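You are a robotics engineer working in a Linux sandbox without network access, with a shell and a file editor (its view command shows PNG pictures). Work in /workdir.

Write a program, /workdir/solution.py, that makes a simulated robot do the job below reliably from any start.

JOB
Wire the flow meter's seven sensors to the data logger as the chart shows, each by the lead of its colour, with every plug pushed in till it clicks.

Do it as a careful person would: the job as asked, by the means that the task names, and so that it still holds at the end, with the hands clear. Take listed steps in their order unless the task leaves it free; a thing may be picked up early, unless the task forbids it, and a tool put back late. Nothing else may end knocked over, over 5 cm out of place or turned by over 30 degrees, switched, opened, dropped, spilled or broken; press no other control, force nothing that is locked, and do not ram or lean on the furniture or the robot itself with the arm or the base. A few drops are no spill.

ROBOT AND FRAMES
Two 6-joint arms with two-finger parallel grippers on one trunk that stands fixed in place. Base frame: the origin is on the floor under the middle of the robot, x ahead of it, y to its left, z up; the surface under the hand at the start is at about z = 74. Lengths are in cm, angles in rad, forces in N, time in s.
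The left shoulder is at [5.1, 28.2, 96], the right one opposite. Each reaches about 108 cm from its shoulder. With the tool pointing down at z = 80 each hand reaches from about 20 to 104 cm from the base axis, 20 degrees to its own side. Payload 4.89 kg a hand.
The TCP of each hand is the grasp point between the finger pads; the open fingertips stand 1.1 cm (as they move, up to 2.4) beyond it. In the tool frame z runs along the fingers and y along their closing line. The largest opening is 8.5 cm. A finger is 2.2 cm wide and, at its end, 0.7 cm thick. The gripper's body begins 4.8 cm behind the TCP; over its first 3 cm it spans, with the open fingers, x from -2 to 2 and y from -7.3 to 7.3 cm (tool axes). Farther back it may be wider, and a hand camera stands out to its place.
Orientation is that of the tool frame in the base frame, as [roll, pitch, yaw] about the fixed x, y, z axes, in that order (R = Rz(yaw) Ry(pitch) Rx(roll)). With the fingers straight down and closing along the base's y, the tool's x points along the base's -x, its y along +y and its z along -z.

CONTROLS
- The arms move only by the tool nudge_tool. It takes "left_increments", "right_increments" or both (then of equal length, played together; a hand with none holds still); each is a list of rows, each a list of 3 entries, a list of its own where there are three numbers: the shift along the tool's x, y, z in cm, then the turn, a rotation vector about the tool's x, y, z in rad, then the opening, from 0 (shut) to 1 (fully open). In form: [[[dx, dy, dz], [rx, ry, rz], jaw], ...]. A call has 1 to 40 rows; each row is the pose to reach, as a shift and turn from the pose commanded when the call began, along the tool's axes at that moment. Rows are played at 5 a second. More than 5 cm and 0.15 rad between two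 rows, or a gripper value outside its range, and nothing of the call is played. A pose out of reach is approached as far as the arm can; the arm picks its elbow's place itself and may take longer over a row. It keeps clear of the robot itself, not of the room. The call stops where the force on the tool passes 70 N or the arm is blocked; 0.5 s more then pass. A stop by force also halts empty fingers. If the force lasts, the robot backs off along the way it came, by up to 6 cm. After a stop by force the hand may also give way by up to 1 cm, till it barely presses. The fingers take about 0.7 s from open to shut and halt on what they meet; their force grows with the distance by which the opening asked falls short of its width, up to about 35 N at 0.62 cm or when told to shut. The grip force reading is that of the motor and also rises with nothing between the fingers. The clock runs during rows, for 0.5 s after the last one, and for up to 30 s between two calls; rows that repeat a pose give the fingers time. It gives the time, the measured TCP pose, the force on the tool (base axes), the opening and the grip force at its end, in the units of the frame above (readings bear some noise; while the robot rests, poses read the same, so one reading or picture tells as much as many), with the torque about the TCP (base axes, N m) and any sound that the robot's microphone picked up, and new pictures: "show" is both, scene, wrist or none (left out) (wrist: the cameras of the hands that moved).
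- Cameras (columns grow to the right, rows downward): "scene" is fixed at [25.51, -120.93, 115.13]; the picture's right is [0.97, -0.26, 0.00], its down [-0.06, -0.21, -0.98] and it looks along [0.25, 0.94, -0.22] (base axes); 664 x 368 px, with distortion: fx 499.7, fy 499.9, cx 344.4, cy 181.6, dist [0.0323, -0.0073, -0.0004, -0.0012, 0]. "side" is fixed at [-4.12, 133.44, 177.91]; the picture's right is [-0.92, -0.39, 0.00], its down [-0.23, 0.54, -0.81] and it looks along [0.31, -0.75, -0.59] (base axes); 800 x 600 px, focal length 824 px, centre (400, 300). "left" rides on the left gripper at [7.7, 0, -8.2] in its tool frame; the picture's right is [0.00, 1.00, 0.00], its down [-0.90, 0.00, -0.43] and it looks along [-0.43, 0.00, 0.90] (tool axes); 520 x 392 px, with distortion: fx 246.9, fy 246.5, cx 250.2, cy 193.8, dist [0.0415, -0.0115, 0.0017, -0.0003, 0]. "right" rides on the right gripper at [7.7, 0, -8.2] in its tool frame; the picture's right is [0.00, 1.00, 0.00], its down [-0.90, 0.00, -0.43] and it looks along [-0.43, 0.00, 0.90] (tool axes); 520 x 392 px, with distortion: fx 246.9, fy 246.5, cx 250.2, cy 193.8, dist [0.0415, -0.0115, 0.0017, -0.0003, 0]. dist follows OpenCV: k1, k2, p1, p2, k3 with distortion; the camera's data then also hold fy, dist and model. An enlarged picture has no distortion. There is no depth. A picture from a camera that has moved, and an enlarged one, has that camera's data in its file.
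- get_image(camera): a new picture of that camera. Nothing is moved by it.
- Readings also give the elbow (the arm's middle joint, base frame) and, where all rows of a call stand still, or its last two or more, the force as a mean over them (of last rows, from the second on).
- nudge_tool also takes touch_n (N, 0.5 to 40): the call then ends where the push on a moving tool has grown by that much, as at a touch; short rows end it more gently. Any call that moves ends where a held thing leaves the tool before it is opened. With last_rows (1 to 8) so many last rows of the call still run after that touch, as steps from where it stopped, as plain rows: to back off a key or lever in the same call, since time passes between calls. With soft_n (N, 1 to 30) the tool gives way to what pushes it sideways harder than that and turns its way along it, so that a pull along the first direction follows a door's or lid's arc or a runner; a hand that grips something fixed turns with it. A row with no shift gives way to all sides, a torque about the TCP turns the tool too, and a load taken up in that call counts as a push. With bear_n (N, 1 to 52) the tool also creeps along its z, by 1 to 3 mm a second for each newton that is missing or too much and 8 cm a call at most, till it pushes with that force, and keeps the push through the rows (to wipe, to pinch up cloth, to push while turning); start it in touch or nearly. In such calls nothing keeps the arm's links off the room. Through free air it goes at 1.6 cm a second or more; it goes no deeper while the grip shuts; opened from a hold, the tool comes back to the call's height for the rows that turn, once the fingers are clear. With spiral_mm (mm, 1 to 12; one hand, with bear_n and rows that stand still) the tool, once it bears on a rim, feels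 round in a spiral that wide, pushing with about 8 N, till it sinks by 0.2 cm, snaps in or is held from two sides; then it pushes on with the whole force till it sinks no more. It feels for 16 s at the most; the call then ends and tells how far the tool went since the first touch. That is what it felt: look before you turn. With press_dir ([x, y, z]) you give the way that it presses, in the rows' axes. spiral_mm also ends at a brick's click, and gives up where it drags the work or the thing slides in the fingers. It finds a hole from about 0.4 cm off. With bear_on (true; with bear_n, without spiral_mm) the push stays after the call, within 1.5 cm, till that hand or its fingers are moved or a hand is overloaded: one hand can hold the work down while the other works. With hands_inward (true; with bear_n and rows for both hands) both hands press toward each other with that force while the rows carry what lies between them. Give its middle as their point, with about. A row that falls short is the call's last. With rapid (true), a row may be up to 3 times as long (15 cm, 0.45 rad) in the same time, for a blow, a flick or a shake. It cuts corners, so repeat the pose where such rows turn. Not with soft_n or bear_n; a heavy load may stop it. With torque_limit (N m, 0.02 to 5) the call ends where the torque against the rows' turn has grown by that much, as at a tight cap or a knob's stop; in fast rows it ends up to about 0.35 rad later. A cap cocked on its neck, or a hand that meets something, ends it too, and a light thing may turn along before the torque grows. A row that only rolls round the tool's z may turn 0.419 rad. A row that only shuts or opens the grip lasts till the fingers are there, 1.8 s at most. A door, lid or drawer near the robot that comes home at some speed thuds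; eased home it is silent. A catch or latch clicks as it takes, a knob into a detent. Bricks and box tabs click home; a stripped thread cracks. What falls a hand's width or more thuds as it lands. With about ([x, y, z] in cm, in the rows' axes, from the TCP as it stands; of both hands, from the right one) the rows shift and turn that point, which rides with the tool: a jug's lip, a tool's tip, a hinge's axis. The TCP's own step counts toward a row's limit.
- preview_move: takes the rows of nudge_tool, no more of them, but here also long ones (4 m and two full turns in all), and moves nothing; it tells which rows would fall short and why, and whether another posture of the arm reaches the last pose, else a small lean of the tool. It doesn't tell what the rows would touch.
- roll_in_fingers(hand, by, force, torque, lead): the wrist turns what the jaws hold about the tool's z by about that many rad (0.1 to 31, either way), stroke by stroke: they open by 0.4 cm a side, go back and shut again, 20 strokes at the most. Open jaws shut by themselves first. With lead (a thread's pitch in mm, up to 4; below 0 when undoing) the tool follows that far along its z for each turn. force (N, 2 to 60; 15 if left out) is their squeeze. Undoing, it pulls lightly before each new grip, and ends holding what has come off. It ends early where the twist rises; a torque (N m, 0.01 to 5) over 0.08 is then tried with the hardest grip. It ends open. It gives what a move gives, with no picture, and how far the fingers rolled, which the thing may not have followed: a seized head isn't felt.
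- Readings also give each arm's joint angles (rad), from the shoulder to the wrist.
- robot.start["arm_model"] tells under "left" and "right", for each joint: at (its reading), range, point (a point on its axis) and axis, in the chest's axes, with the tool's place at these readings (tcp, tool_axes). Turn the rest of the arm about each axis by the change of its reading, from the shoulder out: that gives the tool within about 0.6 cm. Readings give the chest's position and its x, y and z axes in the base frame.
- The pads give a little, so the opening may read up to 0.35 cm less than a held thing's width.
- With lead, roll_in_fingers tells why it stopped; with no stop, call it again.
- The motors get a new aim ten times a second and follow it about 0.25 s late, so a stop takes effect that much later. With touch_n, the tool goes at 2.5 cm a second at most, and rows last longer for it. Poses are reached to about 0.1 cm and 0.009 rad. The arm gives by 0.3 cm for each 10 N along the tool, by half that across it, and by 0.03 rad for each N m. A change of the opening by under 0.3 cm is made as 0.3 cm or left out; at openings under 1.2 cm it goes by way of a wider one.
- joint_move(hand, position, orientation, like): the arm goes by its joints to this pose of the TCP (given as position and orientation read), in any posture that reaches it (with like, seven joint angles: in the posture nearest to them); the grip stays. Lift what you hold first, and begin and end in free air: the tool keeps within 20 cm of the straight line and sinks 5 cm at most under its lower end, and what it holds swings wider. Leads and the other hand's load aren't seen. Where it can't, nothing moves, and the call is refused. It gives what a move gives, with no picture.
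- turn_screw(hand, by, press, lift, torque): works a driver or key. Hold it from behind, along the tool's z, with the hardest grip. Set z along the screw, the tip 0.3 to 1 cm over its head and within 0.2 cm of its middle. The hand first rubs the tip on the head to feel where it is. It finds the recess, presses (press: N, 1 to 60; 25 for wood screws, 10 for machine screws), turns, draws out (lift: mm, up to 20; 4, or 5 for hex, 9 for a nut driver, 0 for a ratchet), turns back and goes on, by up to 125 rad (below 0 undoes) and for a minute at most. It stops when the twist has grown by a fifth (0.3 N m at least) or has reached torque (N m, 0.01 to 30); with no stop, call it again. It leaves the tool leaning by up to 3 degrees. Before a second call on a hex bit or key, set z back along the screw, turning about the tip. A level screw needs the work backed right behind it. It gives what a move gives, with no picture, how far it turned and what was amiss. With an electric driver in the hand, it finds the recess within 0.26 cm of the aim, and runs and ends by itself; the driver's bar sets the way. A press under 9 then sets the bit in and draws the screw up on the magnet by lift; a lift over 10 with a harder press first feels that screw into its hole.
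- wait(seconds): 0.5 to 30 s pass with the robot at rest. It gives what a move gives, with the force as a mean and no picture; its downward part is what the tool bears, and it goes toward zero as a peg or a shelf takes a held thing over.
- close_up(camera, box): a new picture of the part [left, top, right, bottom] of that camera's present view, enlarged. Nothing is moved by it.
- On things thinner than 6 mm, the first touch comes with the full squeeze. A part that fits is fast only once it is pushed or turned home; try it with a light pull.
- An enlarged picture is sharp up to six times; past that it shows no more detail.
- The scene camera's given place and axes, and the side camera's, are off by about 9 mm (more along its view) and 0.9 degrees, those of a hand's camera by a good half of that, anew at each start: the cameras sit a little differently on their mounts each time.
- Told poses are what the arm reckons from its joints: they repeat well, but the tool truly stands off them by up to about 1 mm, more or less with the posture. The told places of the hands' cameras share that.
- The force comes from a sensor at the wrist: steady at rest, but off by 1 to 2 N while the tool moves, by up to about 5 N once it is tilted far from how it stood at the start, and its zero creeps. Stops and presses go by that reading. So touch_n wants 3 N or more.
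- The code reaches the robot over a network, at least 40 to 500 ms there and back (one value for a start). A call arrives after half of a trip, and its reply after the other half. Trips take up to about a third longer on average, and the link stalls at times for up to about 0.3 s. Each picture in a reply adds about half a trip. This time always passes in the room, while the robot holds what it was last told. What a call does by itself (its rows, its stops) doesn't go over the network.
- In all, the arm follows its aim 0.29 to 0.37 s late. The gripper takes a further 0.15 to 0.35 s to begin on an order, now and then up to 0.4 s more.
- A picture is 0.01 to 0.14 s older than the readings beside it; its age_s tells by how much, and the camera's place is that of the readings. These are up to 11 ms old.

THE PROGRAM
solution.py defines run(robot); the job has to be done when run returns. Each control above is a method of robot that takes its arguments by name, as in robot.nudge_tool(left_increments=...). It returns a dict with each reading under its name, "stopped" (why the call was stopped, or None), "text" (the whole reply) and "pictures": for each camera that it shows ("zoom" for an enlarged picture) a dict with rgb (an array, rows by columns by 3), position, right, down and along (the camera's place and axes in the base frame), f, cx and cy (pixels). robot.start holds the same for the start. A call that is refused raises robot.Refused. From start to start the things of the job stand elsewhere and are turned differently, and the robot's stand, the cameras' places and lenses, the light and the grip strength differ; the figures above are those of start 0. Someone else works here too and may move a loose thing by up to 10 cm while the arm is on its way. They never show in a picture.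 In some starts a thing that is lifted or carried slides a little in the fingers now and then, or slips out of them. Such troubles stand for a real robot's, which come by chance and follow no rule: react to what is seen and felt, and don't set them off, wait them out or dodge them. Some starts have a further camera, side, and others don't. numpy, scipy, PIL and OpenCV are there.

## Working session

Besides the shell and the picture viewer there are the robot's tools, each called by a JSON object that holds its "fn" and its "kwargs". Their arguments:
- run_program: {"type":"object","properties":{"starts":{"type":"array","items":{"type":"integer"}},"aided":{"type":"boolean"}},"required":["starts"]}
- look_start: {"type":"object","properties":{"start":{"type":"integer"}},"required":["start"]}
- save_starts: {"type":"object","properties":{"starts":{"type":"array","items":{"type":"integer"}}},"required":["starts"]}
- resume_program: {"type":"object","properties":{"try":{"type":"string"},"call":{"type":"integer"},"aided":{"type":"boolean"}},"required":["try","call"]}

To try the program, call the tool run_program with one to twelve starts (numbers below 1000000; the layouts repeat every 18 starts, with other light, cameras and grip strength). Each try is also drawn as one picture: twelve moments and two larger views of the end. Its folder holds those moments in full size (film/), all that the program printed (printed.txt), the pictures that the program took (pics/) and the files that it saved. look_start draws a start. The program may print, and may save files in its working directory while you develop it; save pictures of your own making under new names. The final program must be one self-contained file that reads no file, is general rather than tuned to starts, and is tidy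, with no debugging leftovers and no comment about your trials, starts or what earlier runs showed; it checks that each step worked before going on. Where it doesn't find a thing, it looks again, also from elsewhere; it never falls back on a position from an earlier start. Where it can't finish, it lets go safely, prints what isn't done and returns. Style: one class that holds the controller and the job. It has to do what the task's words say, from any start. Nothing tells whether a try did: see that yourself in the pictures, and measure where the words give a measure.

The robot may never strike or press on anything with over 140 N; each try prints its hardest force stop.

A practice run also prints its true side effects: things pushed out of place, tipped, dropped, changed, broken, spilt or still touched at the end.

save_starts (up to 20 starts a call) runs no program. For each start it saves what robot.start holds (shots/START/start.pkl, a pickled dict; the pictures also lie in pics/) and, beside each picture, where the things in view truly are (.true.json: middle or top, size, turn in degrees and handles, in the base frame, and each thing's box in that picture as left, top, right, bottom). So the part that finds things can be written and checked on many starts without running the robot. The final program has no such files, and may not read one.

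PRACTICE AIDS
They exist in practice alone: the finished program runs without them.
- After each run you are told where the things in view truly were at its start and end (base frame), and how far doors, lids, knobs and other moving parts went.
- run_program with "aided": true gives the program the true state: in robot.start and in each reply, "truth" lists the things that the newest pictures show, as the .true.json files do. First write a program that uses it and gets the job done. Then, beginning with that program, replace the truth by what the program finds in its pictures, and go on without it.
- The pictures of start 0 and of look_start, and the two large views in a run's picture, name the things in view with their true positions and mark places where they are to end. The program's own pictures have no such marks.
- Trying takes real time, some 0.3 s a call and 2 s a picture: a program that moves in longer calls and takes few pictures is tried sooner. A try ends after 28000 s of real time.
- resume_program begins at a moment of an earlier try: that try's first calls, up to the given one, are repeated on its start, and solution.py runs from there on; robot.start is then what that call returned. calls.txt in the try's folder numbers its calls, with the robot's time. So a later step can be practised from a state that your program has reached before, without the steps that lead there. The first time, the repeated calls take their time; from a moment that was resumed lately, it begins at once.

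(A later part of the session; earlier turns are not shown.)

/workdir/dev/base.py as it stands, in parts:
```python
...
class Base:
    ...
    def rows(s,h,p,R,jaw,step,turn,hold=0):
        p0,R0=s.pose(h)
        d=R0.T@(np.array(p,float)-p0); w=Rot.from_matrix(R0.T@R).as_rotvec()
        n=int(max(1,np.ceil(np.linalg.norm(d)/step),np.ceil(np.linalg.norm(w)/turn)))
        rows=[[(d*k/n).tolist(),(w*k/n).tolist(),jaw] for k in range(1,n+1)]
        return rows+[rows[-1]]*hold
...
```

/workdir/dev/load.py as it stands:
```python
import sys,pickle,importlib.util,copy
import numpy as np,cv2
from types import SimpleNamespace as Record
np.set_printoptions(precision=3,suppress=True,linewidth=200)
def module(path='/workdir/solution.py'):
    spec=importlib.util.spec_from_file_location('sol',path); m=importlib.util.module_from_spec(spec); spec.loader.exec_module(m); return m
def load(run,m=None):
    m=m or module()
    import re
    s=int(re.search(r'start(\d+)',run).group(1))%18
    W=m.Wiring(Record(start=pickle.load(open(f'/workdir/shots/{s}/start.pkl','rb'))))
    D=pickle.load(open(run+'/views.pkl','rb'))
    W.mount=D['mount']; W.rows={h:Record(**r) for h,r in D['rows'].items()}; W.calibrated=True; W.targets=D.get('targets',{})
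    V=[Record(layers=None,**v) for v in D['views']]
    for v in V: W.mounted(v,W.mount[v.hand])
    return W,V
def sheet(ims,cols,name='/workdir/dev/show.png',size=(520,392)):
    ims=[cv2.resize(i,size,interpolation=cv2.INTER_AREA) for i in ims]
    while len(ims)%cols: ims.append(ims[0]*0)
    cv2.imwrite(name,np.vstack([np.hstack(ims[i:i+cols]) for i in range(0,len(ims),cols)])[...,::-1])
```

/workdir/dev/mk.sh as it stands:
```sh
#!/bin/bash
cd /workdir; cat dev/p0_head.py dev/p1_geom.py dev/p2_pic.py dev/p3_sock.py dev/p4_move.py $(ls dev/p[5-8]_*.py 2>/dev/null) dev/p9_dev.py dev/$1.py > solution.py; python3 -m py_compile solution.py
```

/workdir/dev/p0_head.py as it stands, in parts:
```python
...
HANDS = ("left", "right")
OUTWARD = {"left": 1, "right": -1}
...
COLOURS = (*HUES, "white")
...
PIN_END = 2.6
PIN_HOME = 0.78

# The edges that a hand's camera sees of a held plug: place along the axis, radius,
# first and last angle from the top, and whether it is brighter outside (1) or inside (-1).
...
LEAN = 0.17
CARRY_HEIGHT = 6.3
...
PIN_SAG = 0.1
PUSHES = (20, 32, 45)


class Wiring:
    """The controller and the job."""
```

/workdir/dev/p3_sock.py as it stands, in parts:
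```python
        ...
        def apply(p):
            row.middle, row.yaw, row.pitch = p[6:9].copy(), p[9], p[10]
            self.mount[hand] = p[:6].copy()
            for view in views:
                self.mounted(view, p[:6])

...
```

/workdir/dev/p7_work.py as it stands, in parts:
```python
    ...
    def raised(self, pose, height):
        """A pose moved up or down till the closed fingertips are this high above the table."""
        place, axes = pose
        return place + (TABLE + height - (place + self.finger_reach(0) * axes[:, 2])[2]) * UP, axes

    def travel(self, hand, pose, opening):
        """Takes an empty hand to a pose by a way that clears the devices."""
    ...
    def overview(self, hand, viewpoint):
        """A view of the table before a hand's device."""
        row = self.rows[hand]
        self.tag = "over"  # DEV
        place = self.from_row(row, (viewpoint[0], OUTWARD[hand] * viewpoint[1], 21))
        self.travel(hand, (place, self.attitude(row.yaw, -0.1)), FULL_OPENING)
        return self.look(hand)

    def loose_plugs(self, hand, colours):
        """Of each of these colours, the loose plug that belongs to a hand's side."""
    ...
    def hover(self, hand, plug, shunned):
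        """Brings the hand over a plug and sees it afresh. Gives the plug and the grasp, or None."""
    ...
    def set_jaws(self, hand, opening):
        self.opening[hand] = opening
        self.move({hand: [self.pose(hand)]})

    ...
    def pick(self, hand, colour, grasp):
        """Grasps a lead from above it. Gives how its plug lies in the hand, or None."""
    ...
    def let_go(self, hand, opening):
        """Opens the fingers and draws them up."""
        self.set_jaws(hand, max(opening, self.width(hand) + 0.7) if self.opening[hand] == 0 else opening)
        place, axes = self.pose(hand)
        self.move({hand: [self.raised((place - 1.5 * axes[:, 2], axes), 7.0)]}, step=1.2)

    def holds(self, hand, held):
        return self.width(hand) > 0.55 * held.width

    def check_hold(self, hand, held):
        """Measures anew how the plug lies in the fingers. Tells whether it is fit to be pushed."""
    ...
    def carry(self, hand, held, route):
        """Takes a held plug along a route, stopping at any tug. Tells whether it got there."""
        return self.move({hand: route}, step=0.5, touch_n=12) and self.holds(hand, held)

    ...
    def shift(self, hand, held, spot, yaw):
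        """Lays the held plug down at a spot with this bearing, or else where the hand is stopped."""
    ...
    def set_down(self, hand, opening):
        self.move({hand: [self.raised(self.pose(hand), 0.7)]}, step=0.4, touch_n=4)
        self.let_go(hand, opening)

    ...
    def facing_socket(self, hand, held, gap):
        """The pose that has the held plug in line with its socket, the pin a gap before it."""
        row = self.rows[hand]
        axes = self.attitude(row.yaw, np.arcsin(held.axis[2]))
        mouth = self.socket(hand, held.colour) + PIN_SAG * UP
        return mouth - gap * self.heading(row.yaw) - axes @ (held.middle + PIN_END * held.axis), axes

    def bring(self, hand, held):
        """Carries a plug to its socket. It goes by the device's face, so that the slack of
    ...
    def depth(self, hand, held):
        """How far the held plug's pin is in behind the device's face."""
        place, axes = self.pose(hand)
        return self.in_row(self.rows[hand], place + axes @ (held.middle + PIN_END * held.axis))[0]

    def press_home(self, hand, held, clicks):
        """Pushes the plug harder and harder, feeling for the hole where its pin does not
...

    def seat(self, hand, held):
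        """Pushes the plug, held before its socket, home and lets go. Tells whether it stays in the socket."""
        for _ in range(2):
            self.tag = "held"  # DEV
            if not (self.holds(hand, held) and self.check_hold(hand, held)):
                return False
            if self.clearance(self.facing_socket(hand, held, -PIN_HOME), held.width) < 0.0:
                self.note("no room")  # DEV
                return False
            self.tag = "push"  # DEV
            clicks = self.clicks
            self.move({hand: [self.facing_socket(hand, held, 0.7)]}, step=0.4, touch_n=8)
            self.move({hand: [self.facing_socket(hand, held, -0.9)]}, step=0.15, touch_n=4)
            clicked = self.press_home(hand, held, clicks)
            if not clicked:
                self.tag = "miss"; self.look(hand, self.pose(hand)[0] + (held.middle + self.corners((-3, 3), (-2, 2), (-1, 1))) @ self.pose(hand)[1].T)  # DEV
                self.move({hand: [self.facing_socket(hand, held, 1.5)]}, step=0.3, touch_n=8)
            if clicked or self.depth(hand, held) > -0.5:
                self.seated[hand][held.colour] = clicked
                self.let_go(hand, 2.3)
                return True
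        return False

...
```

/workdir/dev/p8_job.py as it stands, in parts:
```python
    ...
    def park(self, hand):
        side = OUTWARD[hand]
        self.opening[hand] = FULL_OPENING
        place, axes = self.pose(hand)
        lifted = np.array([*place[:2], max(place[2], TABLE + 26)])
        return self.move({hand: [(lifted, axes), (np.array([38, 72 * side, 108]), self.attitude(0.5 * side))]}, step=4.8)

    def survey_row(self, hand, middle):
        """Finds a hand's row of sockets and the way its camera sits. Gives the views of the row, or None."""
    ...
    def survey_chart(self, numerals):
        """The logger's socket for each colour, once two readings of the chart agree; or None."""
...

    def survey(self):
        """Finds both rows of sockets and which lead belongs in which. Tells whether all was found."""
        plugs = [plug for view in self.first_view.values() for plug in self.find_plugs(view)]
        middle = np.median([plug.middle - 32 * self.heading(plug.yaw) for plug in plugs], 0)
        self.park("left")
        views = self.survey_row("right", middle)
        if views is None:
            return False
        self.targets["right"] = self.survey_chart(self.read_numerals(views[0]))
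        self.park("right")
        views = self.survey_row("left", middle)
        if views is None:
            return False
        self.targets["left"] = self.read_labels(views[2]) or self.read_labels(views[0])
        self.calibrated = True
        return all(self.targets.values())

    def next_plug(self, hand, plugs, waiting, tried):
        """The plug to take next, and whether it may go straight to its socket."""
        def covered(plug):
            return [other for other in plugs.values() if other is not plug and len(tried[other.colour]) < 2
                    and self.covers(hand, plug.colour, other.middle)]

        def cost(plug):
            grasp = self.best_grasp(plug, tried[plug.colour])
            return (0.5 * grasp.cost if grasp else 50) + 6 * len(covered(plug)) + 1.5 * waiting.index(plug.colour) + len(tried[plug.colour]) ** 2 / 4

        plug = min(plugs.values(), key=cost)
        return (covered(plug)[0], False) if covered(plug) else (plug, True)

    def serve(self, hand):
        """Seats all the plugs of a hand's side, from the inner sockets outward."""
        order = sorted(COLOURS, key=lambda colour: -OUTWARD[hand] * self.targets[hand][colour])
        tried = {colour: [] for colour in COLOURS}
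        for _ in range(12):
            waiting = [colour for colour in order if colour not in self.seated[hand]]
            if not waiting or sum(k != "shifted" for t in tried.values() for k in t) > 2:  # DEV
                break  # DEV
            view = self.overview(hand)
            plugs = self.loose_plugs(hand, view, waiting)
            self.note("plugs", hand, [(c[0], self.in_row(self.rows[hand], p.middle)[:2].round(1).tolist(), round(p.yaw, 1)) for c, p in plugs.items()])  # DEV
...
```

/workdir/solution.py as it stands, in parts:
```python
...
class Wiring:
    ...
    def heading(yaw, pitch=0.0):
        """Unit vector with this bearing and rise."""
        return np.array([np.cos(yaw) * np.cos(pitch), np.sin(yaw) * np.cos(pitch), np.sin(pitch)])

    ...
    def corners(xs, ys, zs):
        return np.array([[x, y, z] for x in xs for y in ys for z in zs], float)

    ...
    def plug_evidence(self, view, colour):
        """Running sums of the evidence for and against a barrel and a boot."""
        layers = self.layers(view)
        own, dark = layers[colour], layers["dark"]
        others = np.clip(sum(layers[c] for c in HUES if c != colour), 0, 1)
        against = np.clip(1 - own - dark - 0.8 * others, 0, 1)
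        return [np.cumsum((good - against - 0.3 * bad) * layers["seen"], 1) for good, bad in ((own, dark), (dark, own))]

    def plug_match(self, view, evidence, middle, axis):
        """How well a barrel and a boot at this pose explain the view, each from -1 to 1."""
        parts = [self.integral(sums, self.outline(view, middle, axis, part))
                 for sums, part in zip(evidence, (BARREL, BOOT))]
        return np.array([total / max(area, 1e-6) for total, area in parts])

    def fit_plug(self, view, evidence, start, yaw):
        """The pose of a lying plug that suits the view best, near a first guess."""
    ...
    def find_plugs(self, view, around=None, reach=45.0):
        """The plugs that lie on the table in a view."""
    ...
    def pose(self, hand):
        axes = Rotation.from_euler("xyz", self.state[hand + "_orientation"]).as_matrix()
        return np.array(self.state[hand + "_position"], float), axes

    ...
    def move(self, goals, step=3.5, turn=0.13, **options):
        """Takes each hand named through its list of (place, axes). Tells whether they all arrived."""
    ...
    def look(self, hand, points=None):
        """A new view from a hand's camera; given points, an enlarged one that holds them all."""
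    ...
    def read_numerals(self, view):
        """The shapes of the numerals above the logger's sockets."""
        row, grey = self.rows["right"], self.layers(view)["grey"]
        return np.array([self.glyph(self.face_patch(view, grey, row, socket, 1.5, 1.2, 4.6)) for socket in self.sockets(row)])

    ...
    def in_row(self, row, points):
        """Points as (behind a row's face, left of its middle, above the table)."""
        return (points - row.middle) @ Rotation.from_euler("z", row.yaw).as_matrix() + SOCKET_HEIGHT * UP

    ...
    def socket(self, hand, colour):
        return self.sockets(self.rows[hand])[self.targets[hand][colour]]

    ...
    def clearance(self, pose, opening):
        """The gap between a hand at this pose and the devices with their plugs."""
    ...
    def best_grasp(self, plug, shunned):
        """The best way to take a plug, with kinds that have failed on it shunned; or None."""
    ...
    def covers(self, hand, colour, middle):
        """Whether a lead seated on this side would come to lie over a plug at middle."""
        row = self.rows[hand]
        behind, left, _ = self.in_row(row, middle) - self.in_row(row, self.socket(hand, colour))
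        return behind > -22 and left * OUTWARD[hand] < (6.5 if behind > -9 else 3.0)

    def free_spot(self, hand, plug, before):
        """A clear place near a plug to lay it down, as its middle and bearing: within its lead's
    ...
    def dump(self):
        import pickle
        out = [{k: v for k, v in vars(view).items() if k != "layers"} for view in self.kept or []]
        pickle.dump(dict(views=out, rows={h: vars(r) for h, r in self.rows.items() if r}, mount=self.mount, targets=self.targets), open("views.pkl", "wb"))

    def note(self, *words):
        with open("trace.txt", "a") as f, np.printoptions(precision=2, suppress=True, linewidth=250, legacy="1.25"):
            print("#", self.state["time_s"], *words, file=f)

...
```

View /workdir/dev/show.png

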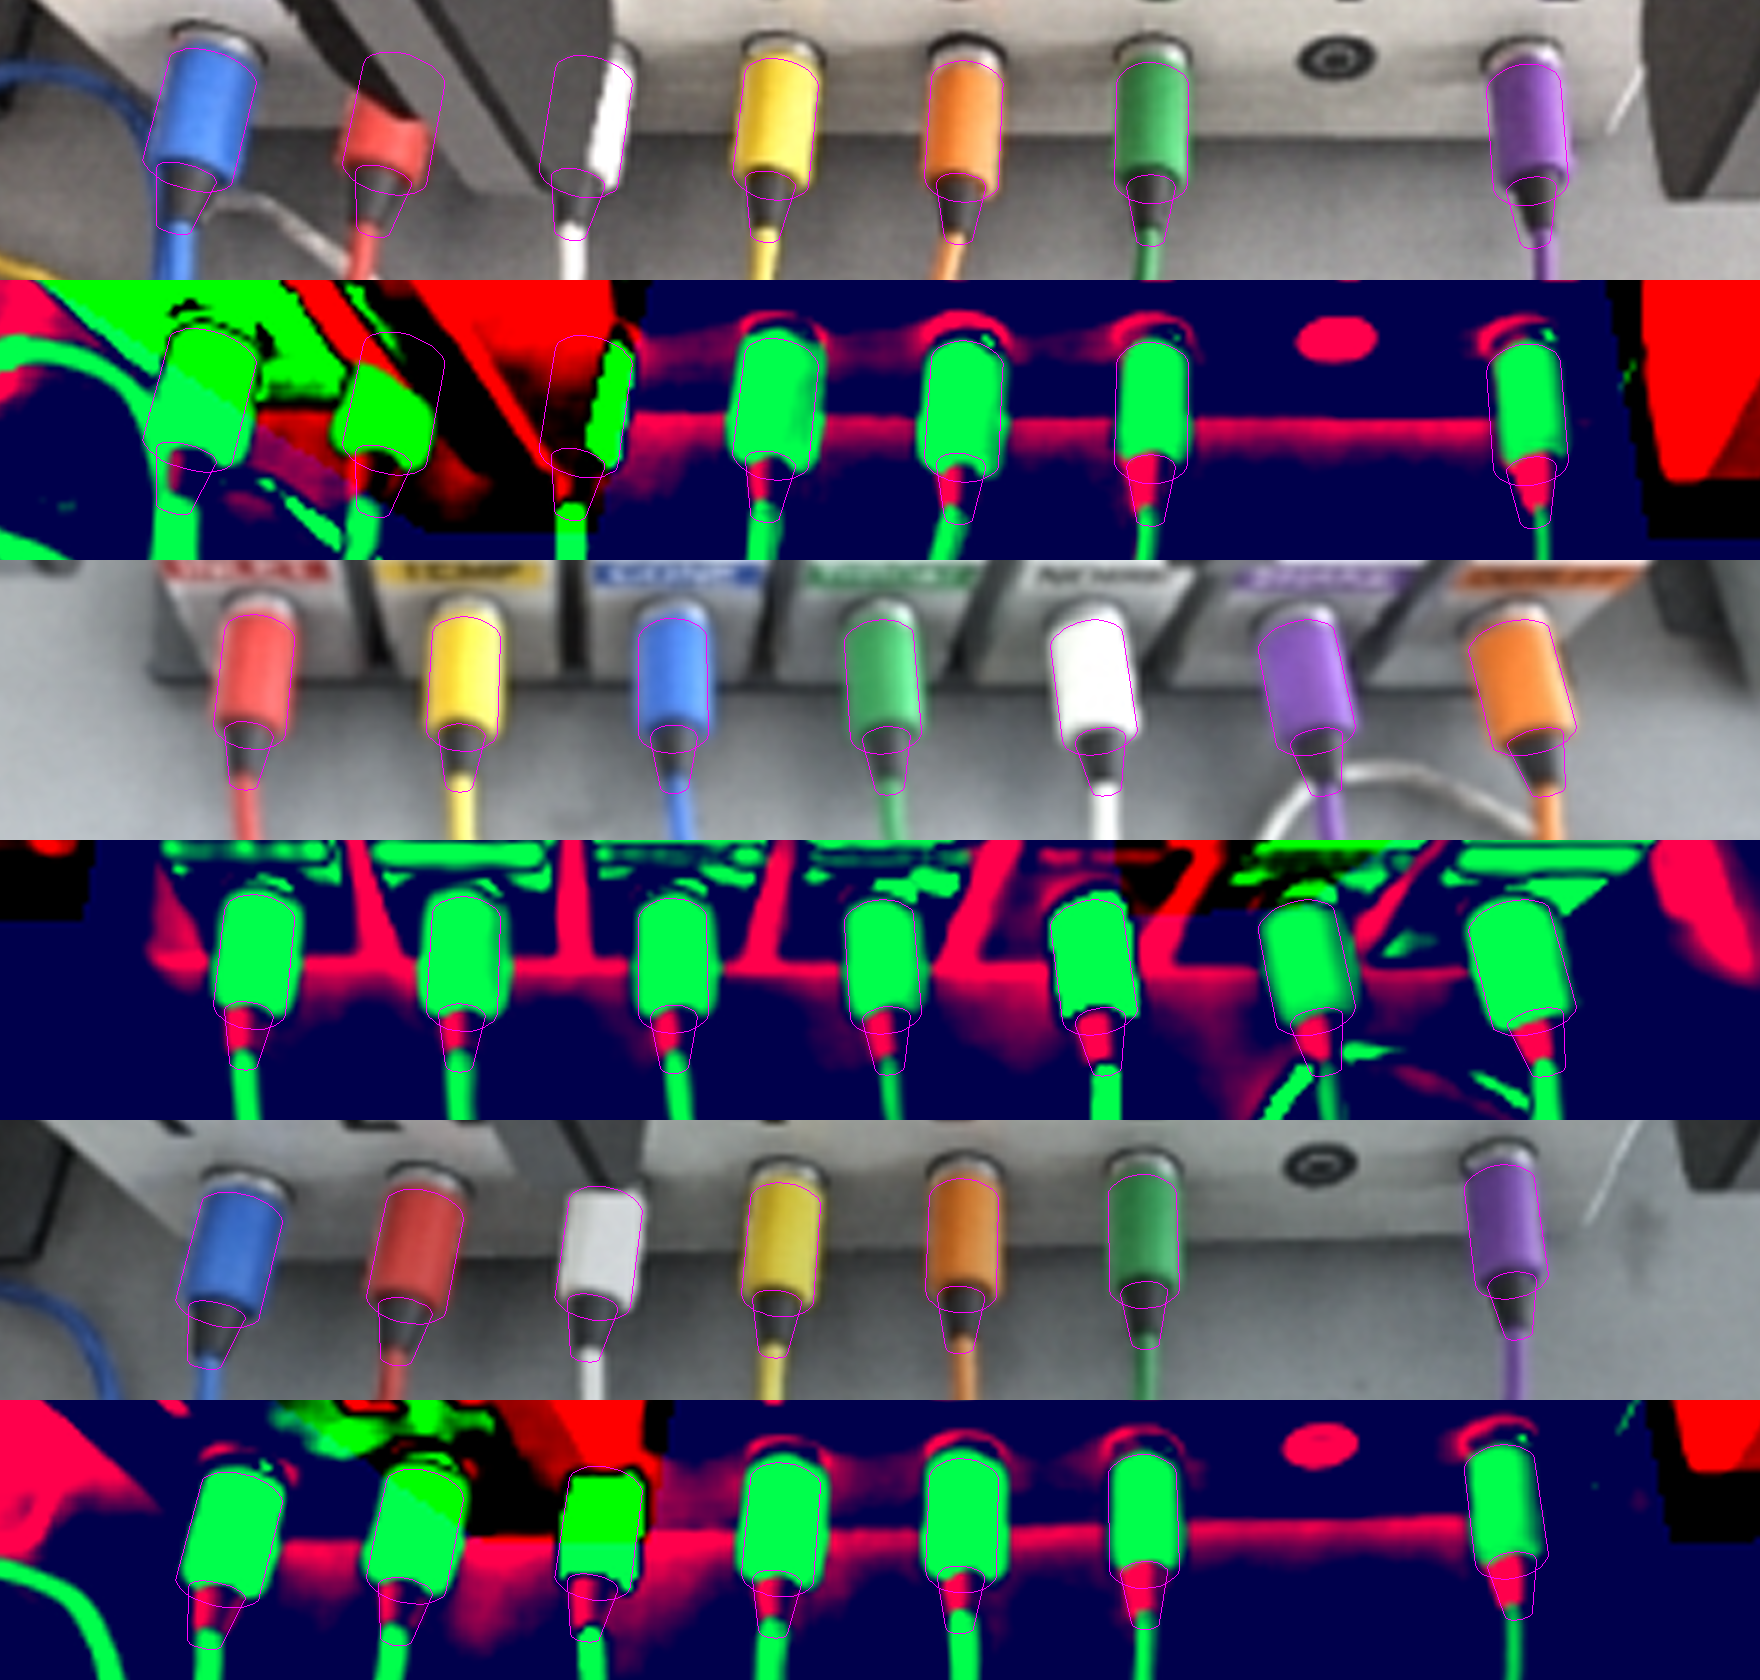

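```bash
cd /workdir/dev; python3 - <<'EOF'
s=open('p7_work.py').read()
a=s.index('    def seat(')
s=s[:a]+'''    def draw_back(self, hand, held):
        """Draws the held plug back from its socket. Tells whether it came."""
        self.move({hand: [self.facing_socket(hand, held, 1.5)]}, step=0.3, touch_n=30)
        return self.depth(hand, held) < -0.6

    def seat(self, hand, held):
        """Pushes the plug, held before its socket, home and lets go. Tells whether it stays in the socket."""
        for _ in range(3):
            self.tag = "held"  # DEV
            if not (self.holds(hand, held) and self.check_hold(hand, held)):
                return False
            if self.clearance(self.facing_socket(hand, held, -PIN_HOME), held.width) < 0.0:
                self.note("no room")  # DEV
                return False
            self.tag = "push"  # DEV
            clicks = self.clicks
            self.move({hand: [self.facing_socket(hand, held, 0.7)]}, step=0.4, touch_n=8)
            self.move({hand: [self.facing_socket(hand, held, -0.9)]}, step=0.15, touch_n=4)
            clicked = self.press_home(hand, held, clicks)
            if not clicked:  # DEV
                self.tag = "miss"; self.look(hand, self.pose(hand)[0] + (held.middle + self.corners((-3, 3), (-2, 2), (-1, 1))) @ self.pose(hand)[1].T)  # DEV
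            if clicked or not self.draw_back(hand, held):
                self.seated[hand][held.colour] = clicked
                self.let_go(hand, 2.3)
                return True
        return False

    def seat_anew(self, hand, colour):
        """Grips a plug that is in its socket but not home, draws it out and seats it again."""
        self.tag = "anew"  # DEV
        held = Record(colour=colour, middle=np.array([-0.2, 0.0, 1.9]), axis=np.array([-np.cos(LEAN), 0.0, np.sin(LEAN)]), width=1.4)
        place, axes = self.facing_socket(hand, held, 0.3 - PIN_HOME)
        del self.seated[hand][colour]
        above = self.raised((place - self.heading(self.rows[hand].yaw), axes), CARRY_HEIGHT)
        if self.travel(hand, above, 2.6) and self.move({hand: [(place, axes)]}, step=0.3, touch_n=4):
            self.set_jaws(hand, 0.0)
            if self.holds(hand, held) and self.draw_back(hand, held):
                if not self.seat(hand, held):
                    self.carry(hand, held, [self.facing_socket(hand, held, 7.0)])
                    self.set_down(hand, 2.3)
                return
        self.seated[hand][colour] = False
        self.let_go(hand, 2.6)

    def standing_out(self, hand, view, colour):
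        """How far the plug of a colour stands out of its socket in a view, or None if it does not show there."""
        row = self.rows[hand]
        home = self.socket(hand, colour) - (PIN_END - PIN_HOME) * self.heading(row.yaw)
        evidence = self.plug_evidence(view, colour)
        middle, yaw = self.fit_plug(view, evidence, home, row.yaw)
        barrel, boot = self.plug_match(view, evidence, middle, self.heading(yaw))
        out, aside, _ = self.in_row(row, home) - self.in_row(row, middle)
        self.note("stands", colour, round(out, 2), round(aside, 2), round(yaw - row.yaw, 2), round(barrel, 2), round(boot, 2))  # DEV
        return out if barrel > 0.15 and abs(aside) < 0.7 and abs(out) < 1.2 else None
'''
open('p7_work.py','w').write(s)

s=open('p8_job.py').read()
a=s.index('    def survey(self)')
s=s[:a]+'''    def survey(self):
        """Finds both rows of sockets and which lead belongs in which. Tells whether all was found."""
        middles = [plug.middle - LEAD_LENGTH / 2 * self.heading(plug.yaw) for view in self.first_view.values() for plug in self.find_plugs(view)]
        middle = np.median(middles or [self.pose(hand)[0] for hand in HANDS], 0)
        self.park("left")
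        views = self.survey_row("right", middle)
        self.targets["right"] = views and self.survey_chart(self.read_numerals(views[0]))
        self.park("right")
        views = self.survey_row("left", middle)
        self.targets["left"] = views and next(filter(None, map(self.read_labels, (views[2], views[0], views[1], views[3]))), None)
        self.calibrated = True
        return all(self.targets.values())

    def next_plug(self, hand, plugs, waiting):
        """The plug to take next, and whether it may go straight to its socket."""
        tried = self.tried[hand]

        def covered(plug):
            return [other for other in plugs.values() if other is not plug and len(tried[other.colour]) < 2
                    and self.covers(hand, plug.colour, other.middle)]

        def cost(plug):
            grasp = self.best_grasp(plug, tried[plug.colour])
            return (0.5 * grasp.cost if grasp else 50) + 6 * len(covered(plug)) + 1.5 * waiting.index(plug.colour) + len(tried[plug.colour]) ** 2 / 4

        plug = min(plugs.values(), key=cost)
        return (covered(plug)[0], False) if covered(plug) else (plug, True)

    def handle(self, hand, plug, before):
        """Takes a plug and seats it; or shifts it to a better place, if its grasp will not
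        do for that or the leads before it need the room. Gives what came of it."""
        found = self.hover(hand, plug, self.tried[hand][plug.colour])
        self.note("take", plug.colour, before, found and (found[1].kind, round(found[1].cost, 2), found[1].behind))  # DEV
        if not found:
            return "unseen"
        fresh, grasp = found
        plug.middle, plug.yaw = fresh.middle, fresh.yaw
        self.code = grasp.kind[0]  # DEV
        held = self.pick(hand, plug.colour, grasp)
        if held is None:
            return grasp.kind
        outcome = "shifted"
        if not before and grasp.kind in ("full", "shallow") and held.width < 1.55:
            if self.bring(hand, held) and self.seat(hand, held):
                return "seated"
            outcome = "missed"
            place, axes = self.pose(hand)
            plug.middle, plug.yaw = place + axes @ held.middle, np.arctan2(*(axes @ held.axis)[1::-1])
        if self.holds(hand, held):
            self.shift(hand, held, *self.free_spot(hand, plug, before))
        else:
            self.let_go(hand, 2.3)
        return outcome

    def serve(self, hand):
        """Seats the loose plugs of a hand's side, from the inner sockets outward."""
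        order = sorted(COLOURS, key=lambda colour: -OUTWARD[hand] * self.targets[hand][colour])
        tried = self.tried[hand] = {colour: [] for colour in COLOURS}
        while waiting := [colour for colour in order if colour not in self.seated[hand] and len(tried[colour]) < MOST_TRIES]:
            if sum(k not in ("shifted", "seated") for t in tried.values() for k in t) > 5 or self.state["time_s"] > 1100:  # DEV
                raise TimeoutError  # DEV
            plugs = self.loose_plugs(hand, waiting)
            self.note("plugs", hand, [(c[0], self.in_row(self.rows[hand], p.middle)[:2].round(1).tolist(), round(p.yaw, 1)) for c, p in plugs.items()])  # DEV
            if not plugs:
                break
            plug, straight = self.next_plug(hand, plugs, waiting)
            before = [] if straight else [colour for colour in waiting if colour != plug.colour and self.covers(hand, colour, plug.middle)]
            self.code = ""  # DEV
            tried[plug.colour].append(self.handle(hand, plug, before))
            print(hand[0] + plug.colour[0] + self.code + dict(seated="+", shifted=">", missed="-", unseen="?").get(tried[plug.colour][-1], "0"), end=" ")  # DEV

    def inspect(self, hand):
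        """Looks whether a side's plugs are all home. One that is gone counts as loose
        again, and one that stands out or has not clicked is seated anew."""
        seated, outs = self.seated[hand], {}
        for viewpoint in ((-6.5, 0), (-5, 7), (-5, -7)):
            view = self.overview(hand, viewpoint)
            outs = {colour: self.standing_out(hand, view, colour) if outs.get(colour) is None else outs[colour] for colour in seated}
            if None not in outs.values():
                break
        usual = np.median([out for out in outs.values() if out is not None] or [0])
        whole = len(seated) == len(COLOURS)
        for colour, out in outs.items():
            if out is None:
                del seated[colour]
            elif out > usual + 0.35 or not seated[colour]:
                self.seat_anew(hand, colour)
            else:
                continue
            print("!" + hand[0] + colour[0], out, end=" ")  # DEV
            whole = False
        return whole

    def wire(self):
        """Seats both ends of every lead, till a look at both devices finds nothing amiss."""
        for _ in range(3):
            self.serve("left")
            self.park("left")
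            self.serve("right")
            whole = self.inspect("right")
            self.park("right")
            if self.inspect("left") and whole:
                break

    def leave(self):
        """Puts down whatever is held, takes the hands away and prints what is not done."""
        for hand in HANDS:
            if self.opening[hand] == 0:
                self.set_down(hand, 2.3)
            self.park(hand)
        for hand, device in zip(HANDS, ("flow meter", "data logger")):
            undone = [colour for colour in COLOURS if not self.seated[hand].get(colour)]
            if undone:
                print(f"Not clicked home in the {device}: {', '.join(undone)}.")

    def run(self):
        try:
            if self.survey():
                self.wire()
            else:
                print("The sockets, their labels or the chart could not be read.")
        except self.robot.Refused as refusal:
            print(f"The robot refused a move: {refusal}")
        except TimeoutError:  # DEV
            print("gave up")  # DEV
        self.leave()
'''
open('p8_job.py','w').write(s)
s=open('p0_head.py').read()
s=s.replace('''PIN_HOME = 0.78
''','''PIN_HOME = 0.78
LEAD_LENGTH = 64.0
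''').replace('''PUSHES = (20, 32, 45)
''','''PUSHES = (20, 32, 45)
MOST_TRIES = 7
''')
open('p0_head.py','w').write(s)
EOF
cat > x3.py <<'EOF'


def run(robot):
    job = Wiring(robot)
    try:
        job.run()
    finally:
        job.dump()
EOF
./mk.sh x3; cat fake.py | head -50; python3 -m pyflakes ../solution.py 2>/dev/null | head
```

```text
# dry run of the control flow's geometry on a recorded state
from load import *
m=module(); W,V=load('/workdir/runs/008_start1',m)
v=[v for v in V if v.tag=='over'][0]
P=W.loose_plugs('left',v,m.COLOURS)
for c,p in P.items():
    g=W.best_grasp(p); place,axes=g.pose
    mid,ax=(p.middle-place)@axes,W.heading(p.yaw)@axes
    h=Record(colour=c,middle=mid,axis=ax)
    if g.kind!='ends':
        f=W.facing_socket('left',h,-0.75); print(c,g.kind,mid,ax,f[0],f[1][:,2],f[1]@ax,W.clearance(f,1.4))
W.targets['left']=W.targets['left']
for lean in (0,0.04,0.08,0.17):
    h=Record(colour='red',middle=np.array([0,0,2.1]),axis=np.array([-np.cos(lean),0,np.sin(lean)]))
    print(lean,W.clearance(W.facing_socket('right',h,-0.75),1.4))
```

```bash
cd /workdir/dev; cat > fake.py <<'EOF'
# dry run of the control flow against recorded pictures, to catch plain errors
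from load import *
import os,random,sys
from scipy.spatial.transform import Rotation as R
m=module(); run=sys.argv[1]; W,V=load('/workdir/runs/'+run,m); random.seed(int(sys.argv[2]) if len(sys.argv)>2 else 0)
os.makedirs('/tmp/fake',exist_ok=True); os.chdir('/tmp/fake')
class Fake:
    class Refused(Exception): pass
    def __init__(s): s.start=W.robot.start; s.s=dict(s.start); s.s.pop('pictures'); s.s['stopped']=None; s.n=0
    def nudge_tool(s,**k):
        s.s=dict(s.s); s.s['heard']=None; s.s['time_s']+=1; s.n+=1
        for h in m.HANDS:
            rows=k.get(h+'_increments')
            if not rows: continue
            assert 1<=len(rows)<=40
            prev=np.zeros(3); 
            for r in rows: assert np.linalg.norm(np.array(r[0])-prev)<=5 and 0<=r[2]<=1; prev=np.array(r[0])
            A=R.from_euler('xyz',s.s[h+'_orientation']); p=np.array(s.s[h+'_position'])+A.apply(rows[-1][0])
            if k.get('bear_n',0)>15 and random.random()<0.7: p=p+A.apply(k['press_dir'])*0.3; s.s['heard']='snap' if random.random()<0.7 else None
            s.s[h+'_position']=list(p); s.s[h+'_orientation']=list((A*R.from_rotvec(rows[-1][1])).as_euler('xyz'))
            w=s.s[h+'_gripper_width']
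            s.s[h+'_gripper_width']=rows[-1][2]*8.5 if rows[-1][2]>0 else {5.0:3.0,1.5:0.35,1.6:0.8,2.2:1.4,2.6:1.4}.get(round(w,1),w)
        return s.s
    def pic(s,h,zoom):
        p=np.array(s.s[h+'_position']); A=R.from_euler('xyz',s.s[h+'_orientation']).as_matrix()
        v=min((v for v in V if v.hand==h and (v.focal[0]>300)==zoom),key=lambda v:np.linalg.norm(v.pose[0]-p)+10*np.abs(v.pose[1]-A).sum()+random.random())
        return dict(rgb=v.rgb,position=v.told_place,right=v.told_axes[:,0],down=v.told_axes[:,1],along=v.told_axes[:,2],f=v.focal[0],fy=v.focal[1],cx=v.centre[0],cy=v.centre[1],dist=v.dist)
    def get_image(s,camera): return dict(pictures={camera:s.pic(camera,False)})
    def close_up(s,camera,box): return dict(pictures={'zoom':s.pic(camera,True)})
    def wait(s,seconds): return s.s
f=Fake(); m.run(f); print(f.n)
EOF
time python3 fake.py 009_start5 1; time python3 fake.py 009_start0 2
```

```text
lo? lpb> lp? loc> lwf+ loc> lob> lpf+ lbf+ lg? lgc> lyf+ lrf+ lgc> lgs+ lob> loc> loc> rbe> rr? rbc> rbf+ rrc> rrs+ rws+ roc> ryf+ roc> rof+ rgf+ rpf+ !rw None !rp None !lw None !lb None !ly None !lr None !lg None loc> lo? loc> lwf+ lbf+ lgs+ lyf+ lrf+ lob> loc> loc> loc> rws+ rpf+ !rg None !rw None !rp None !lr None lob> loc> lrf+ lo? lob> loc> loc> loc> rws+ rgf+ rpf+ !rw None !rg None !rp None !lp None !lw None !lb None !lg None !ly None !lr None Not clicked home in the flow meter: red, orange, yellow, green, blue, purple, white.
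Not clicked home in the data logger: green, purple, white.
666
lof+ lpf- lw? lpf+ lg? lgc> lwf+ lbf+ lgb> lyf+ lrf+ lgb> lgf+ rr? rrb> rb? rbb> rbb> rrs+ rwe> rw? ry? rbb> rys- ro? gave up
Not clicked home in the data logger: orange, yellow, green, blue, purple, white.
264
real	1m24.595s
user	1m21.919s
sys	0m3.290s

real	0m32.507s
user	0m31.580s
sys	0m1.416s
```

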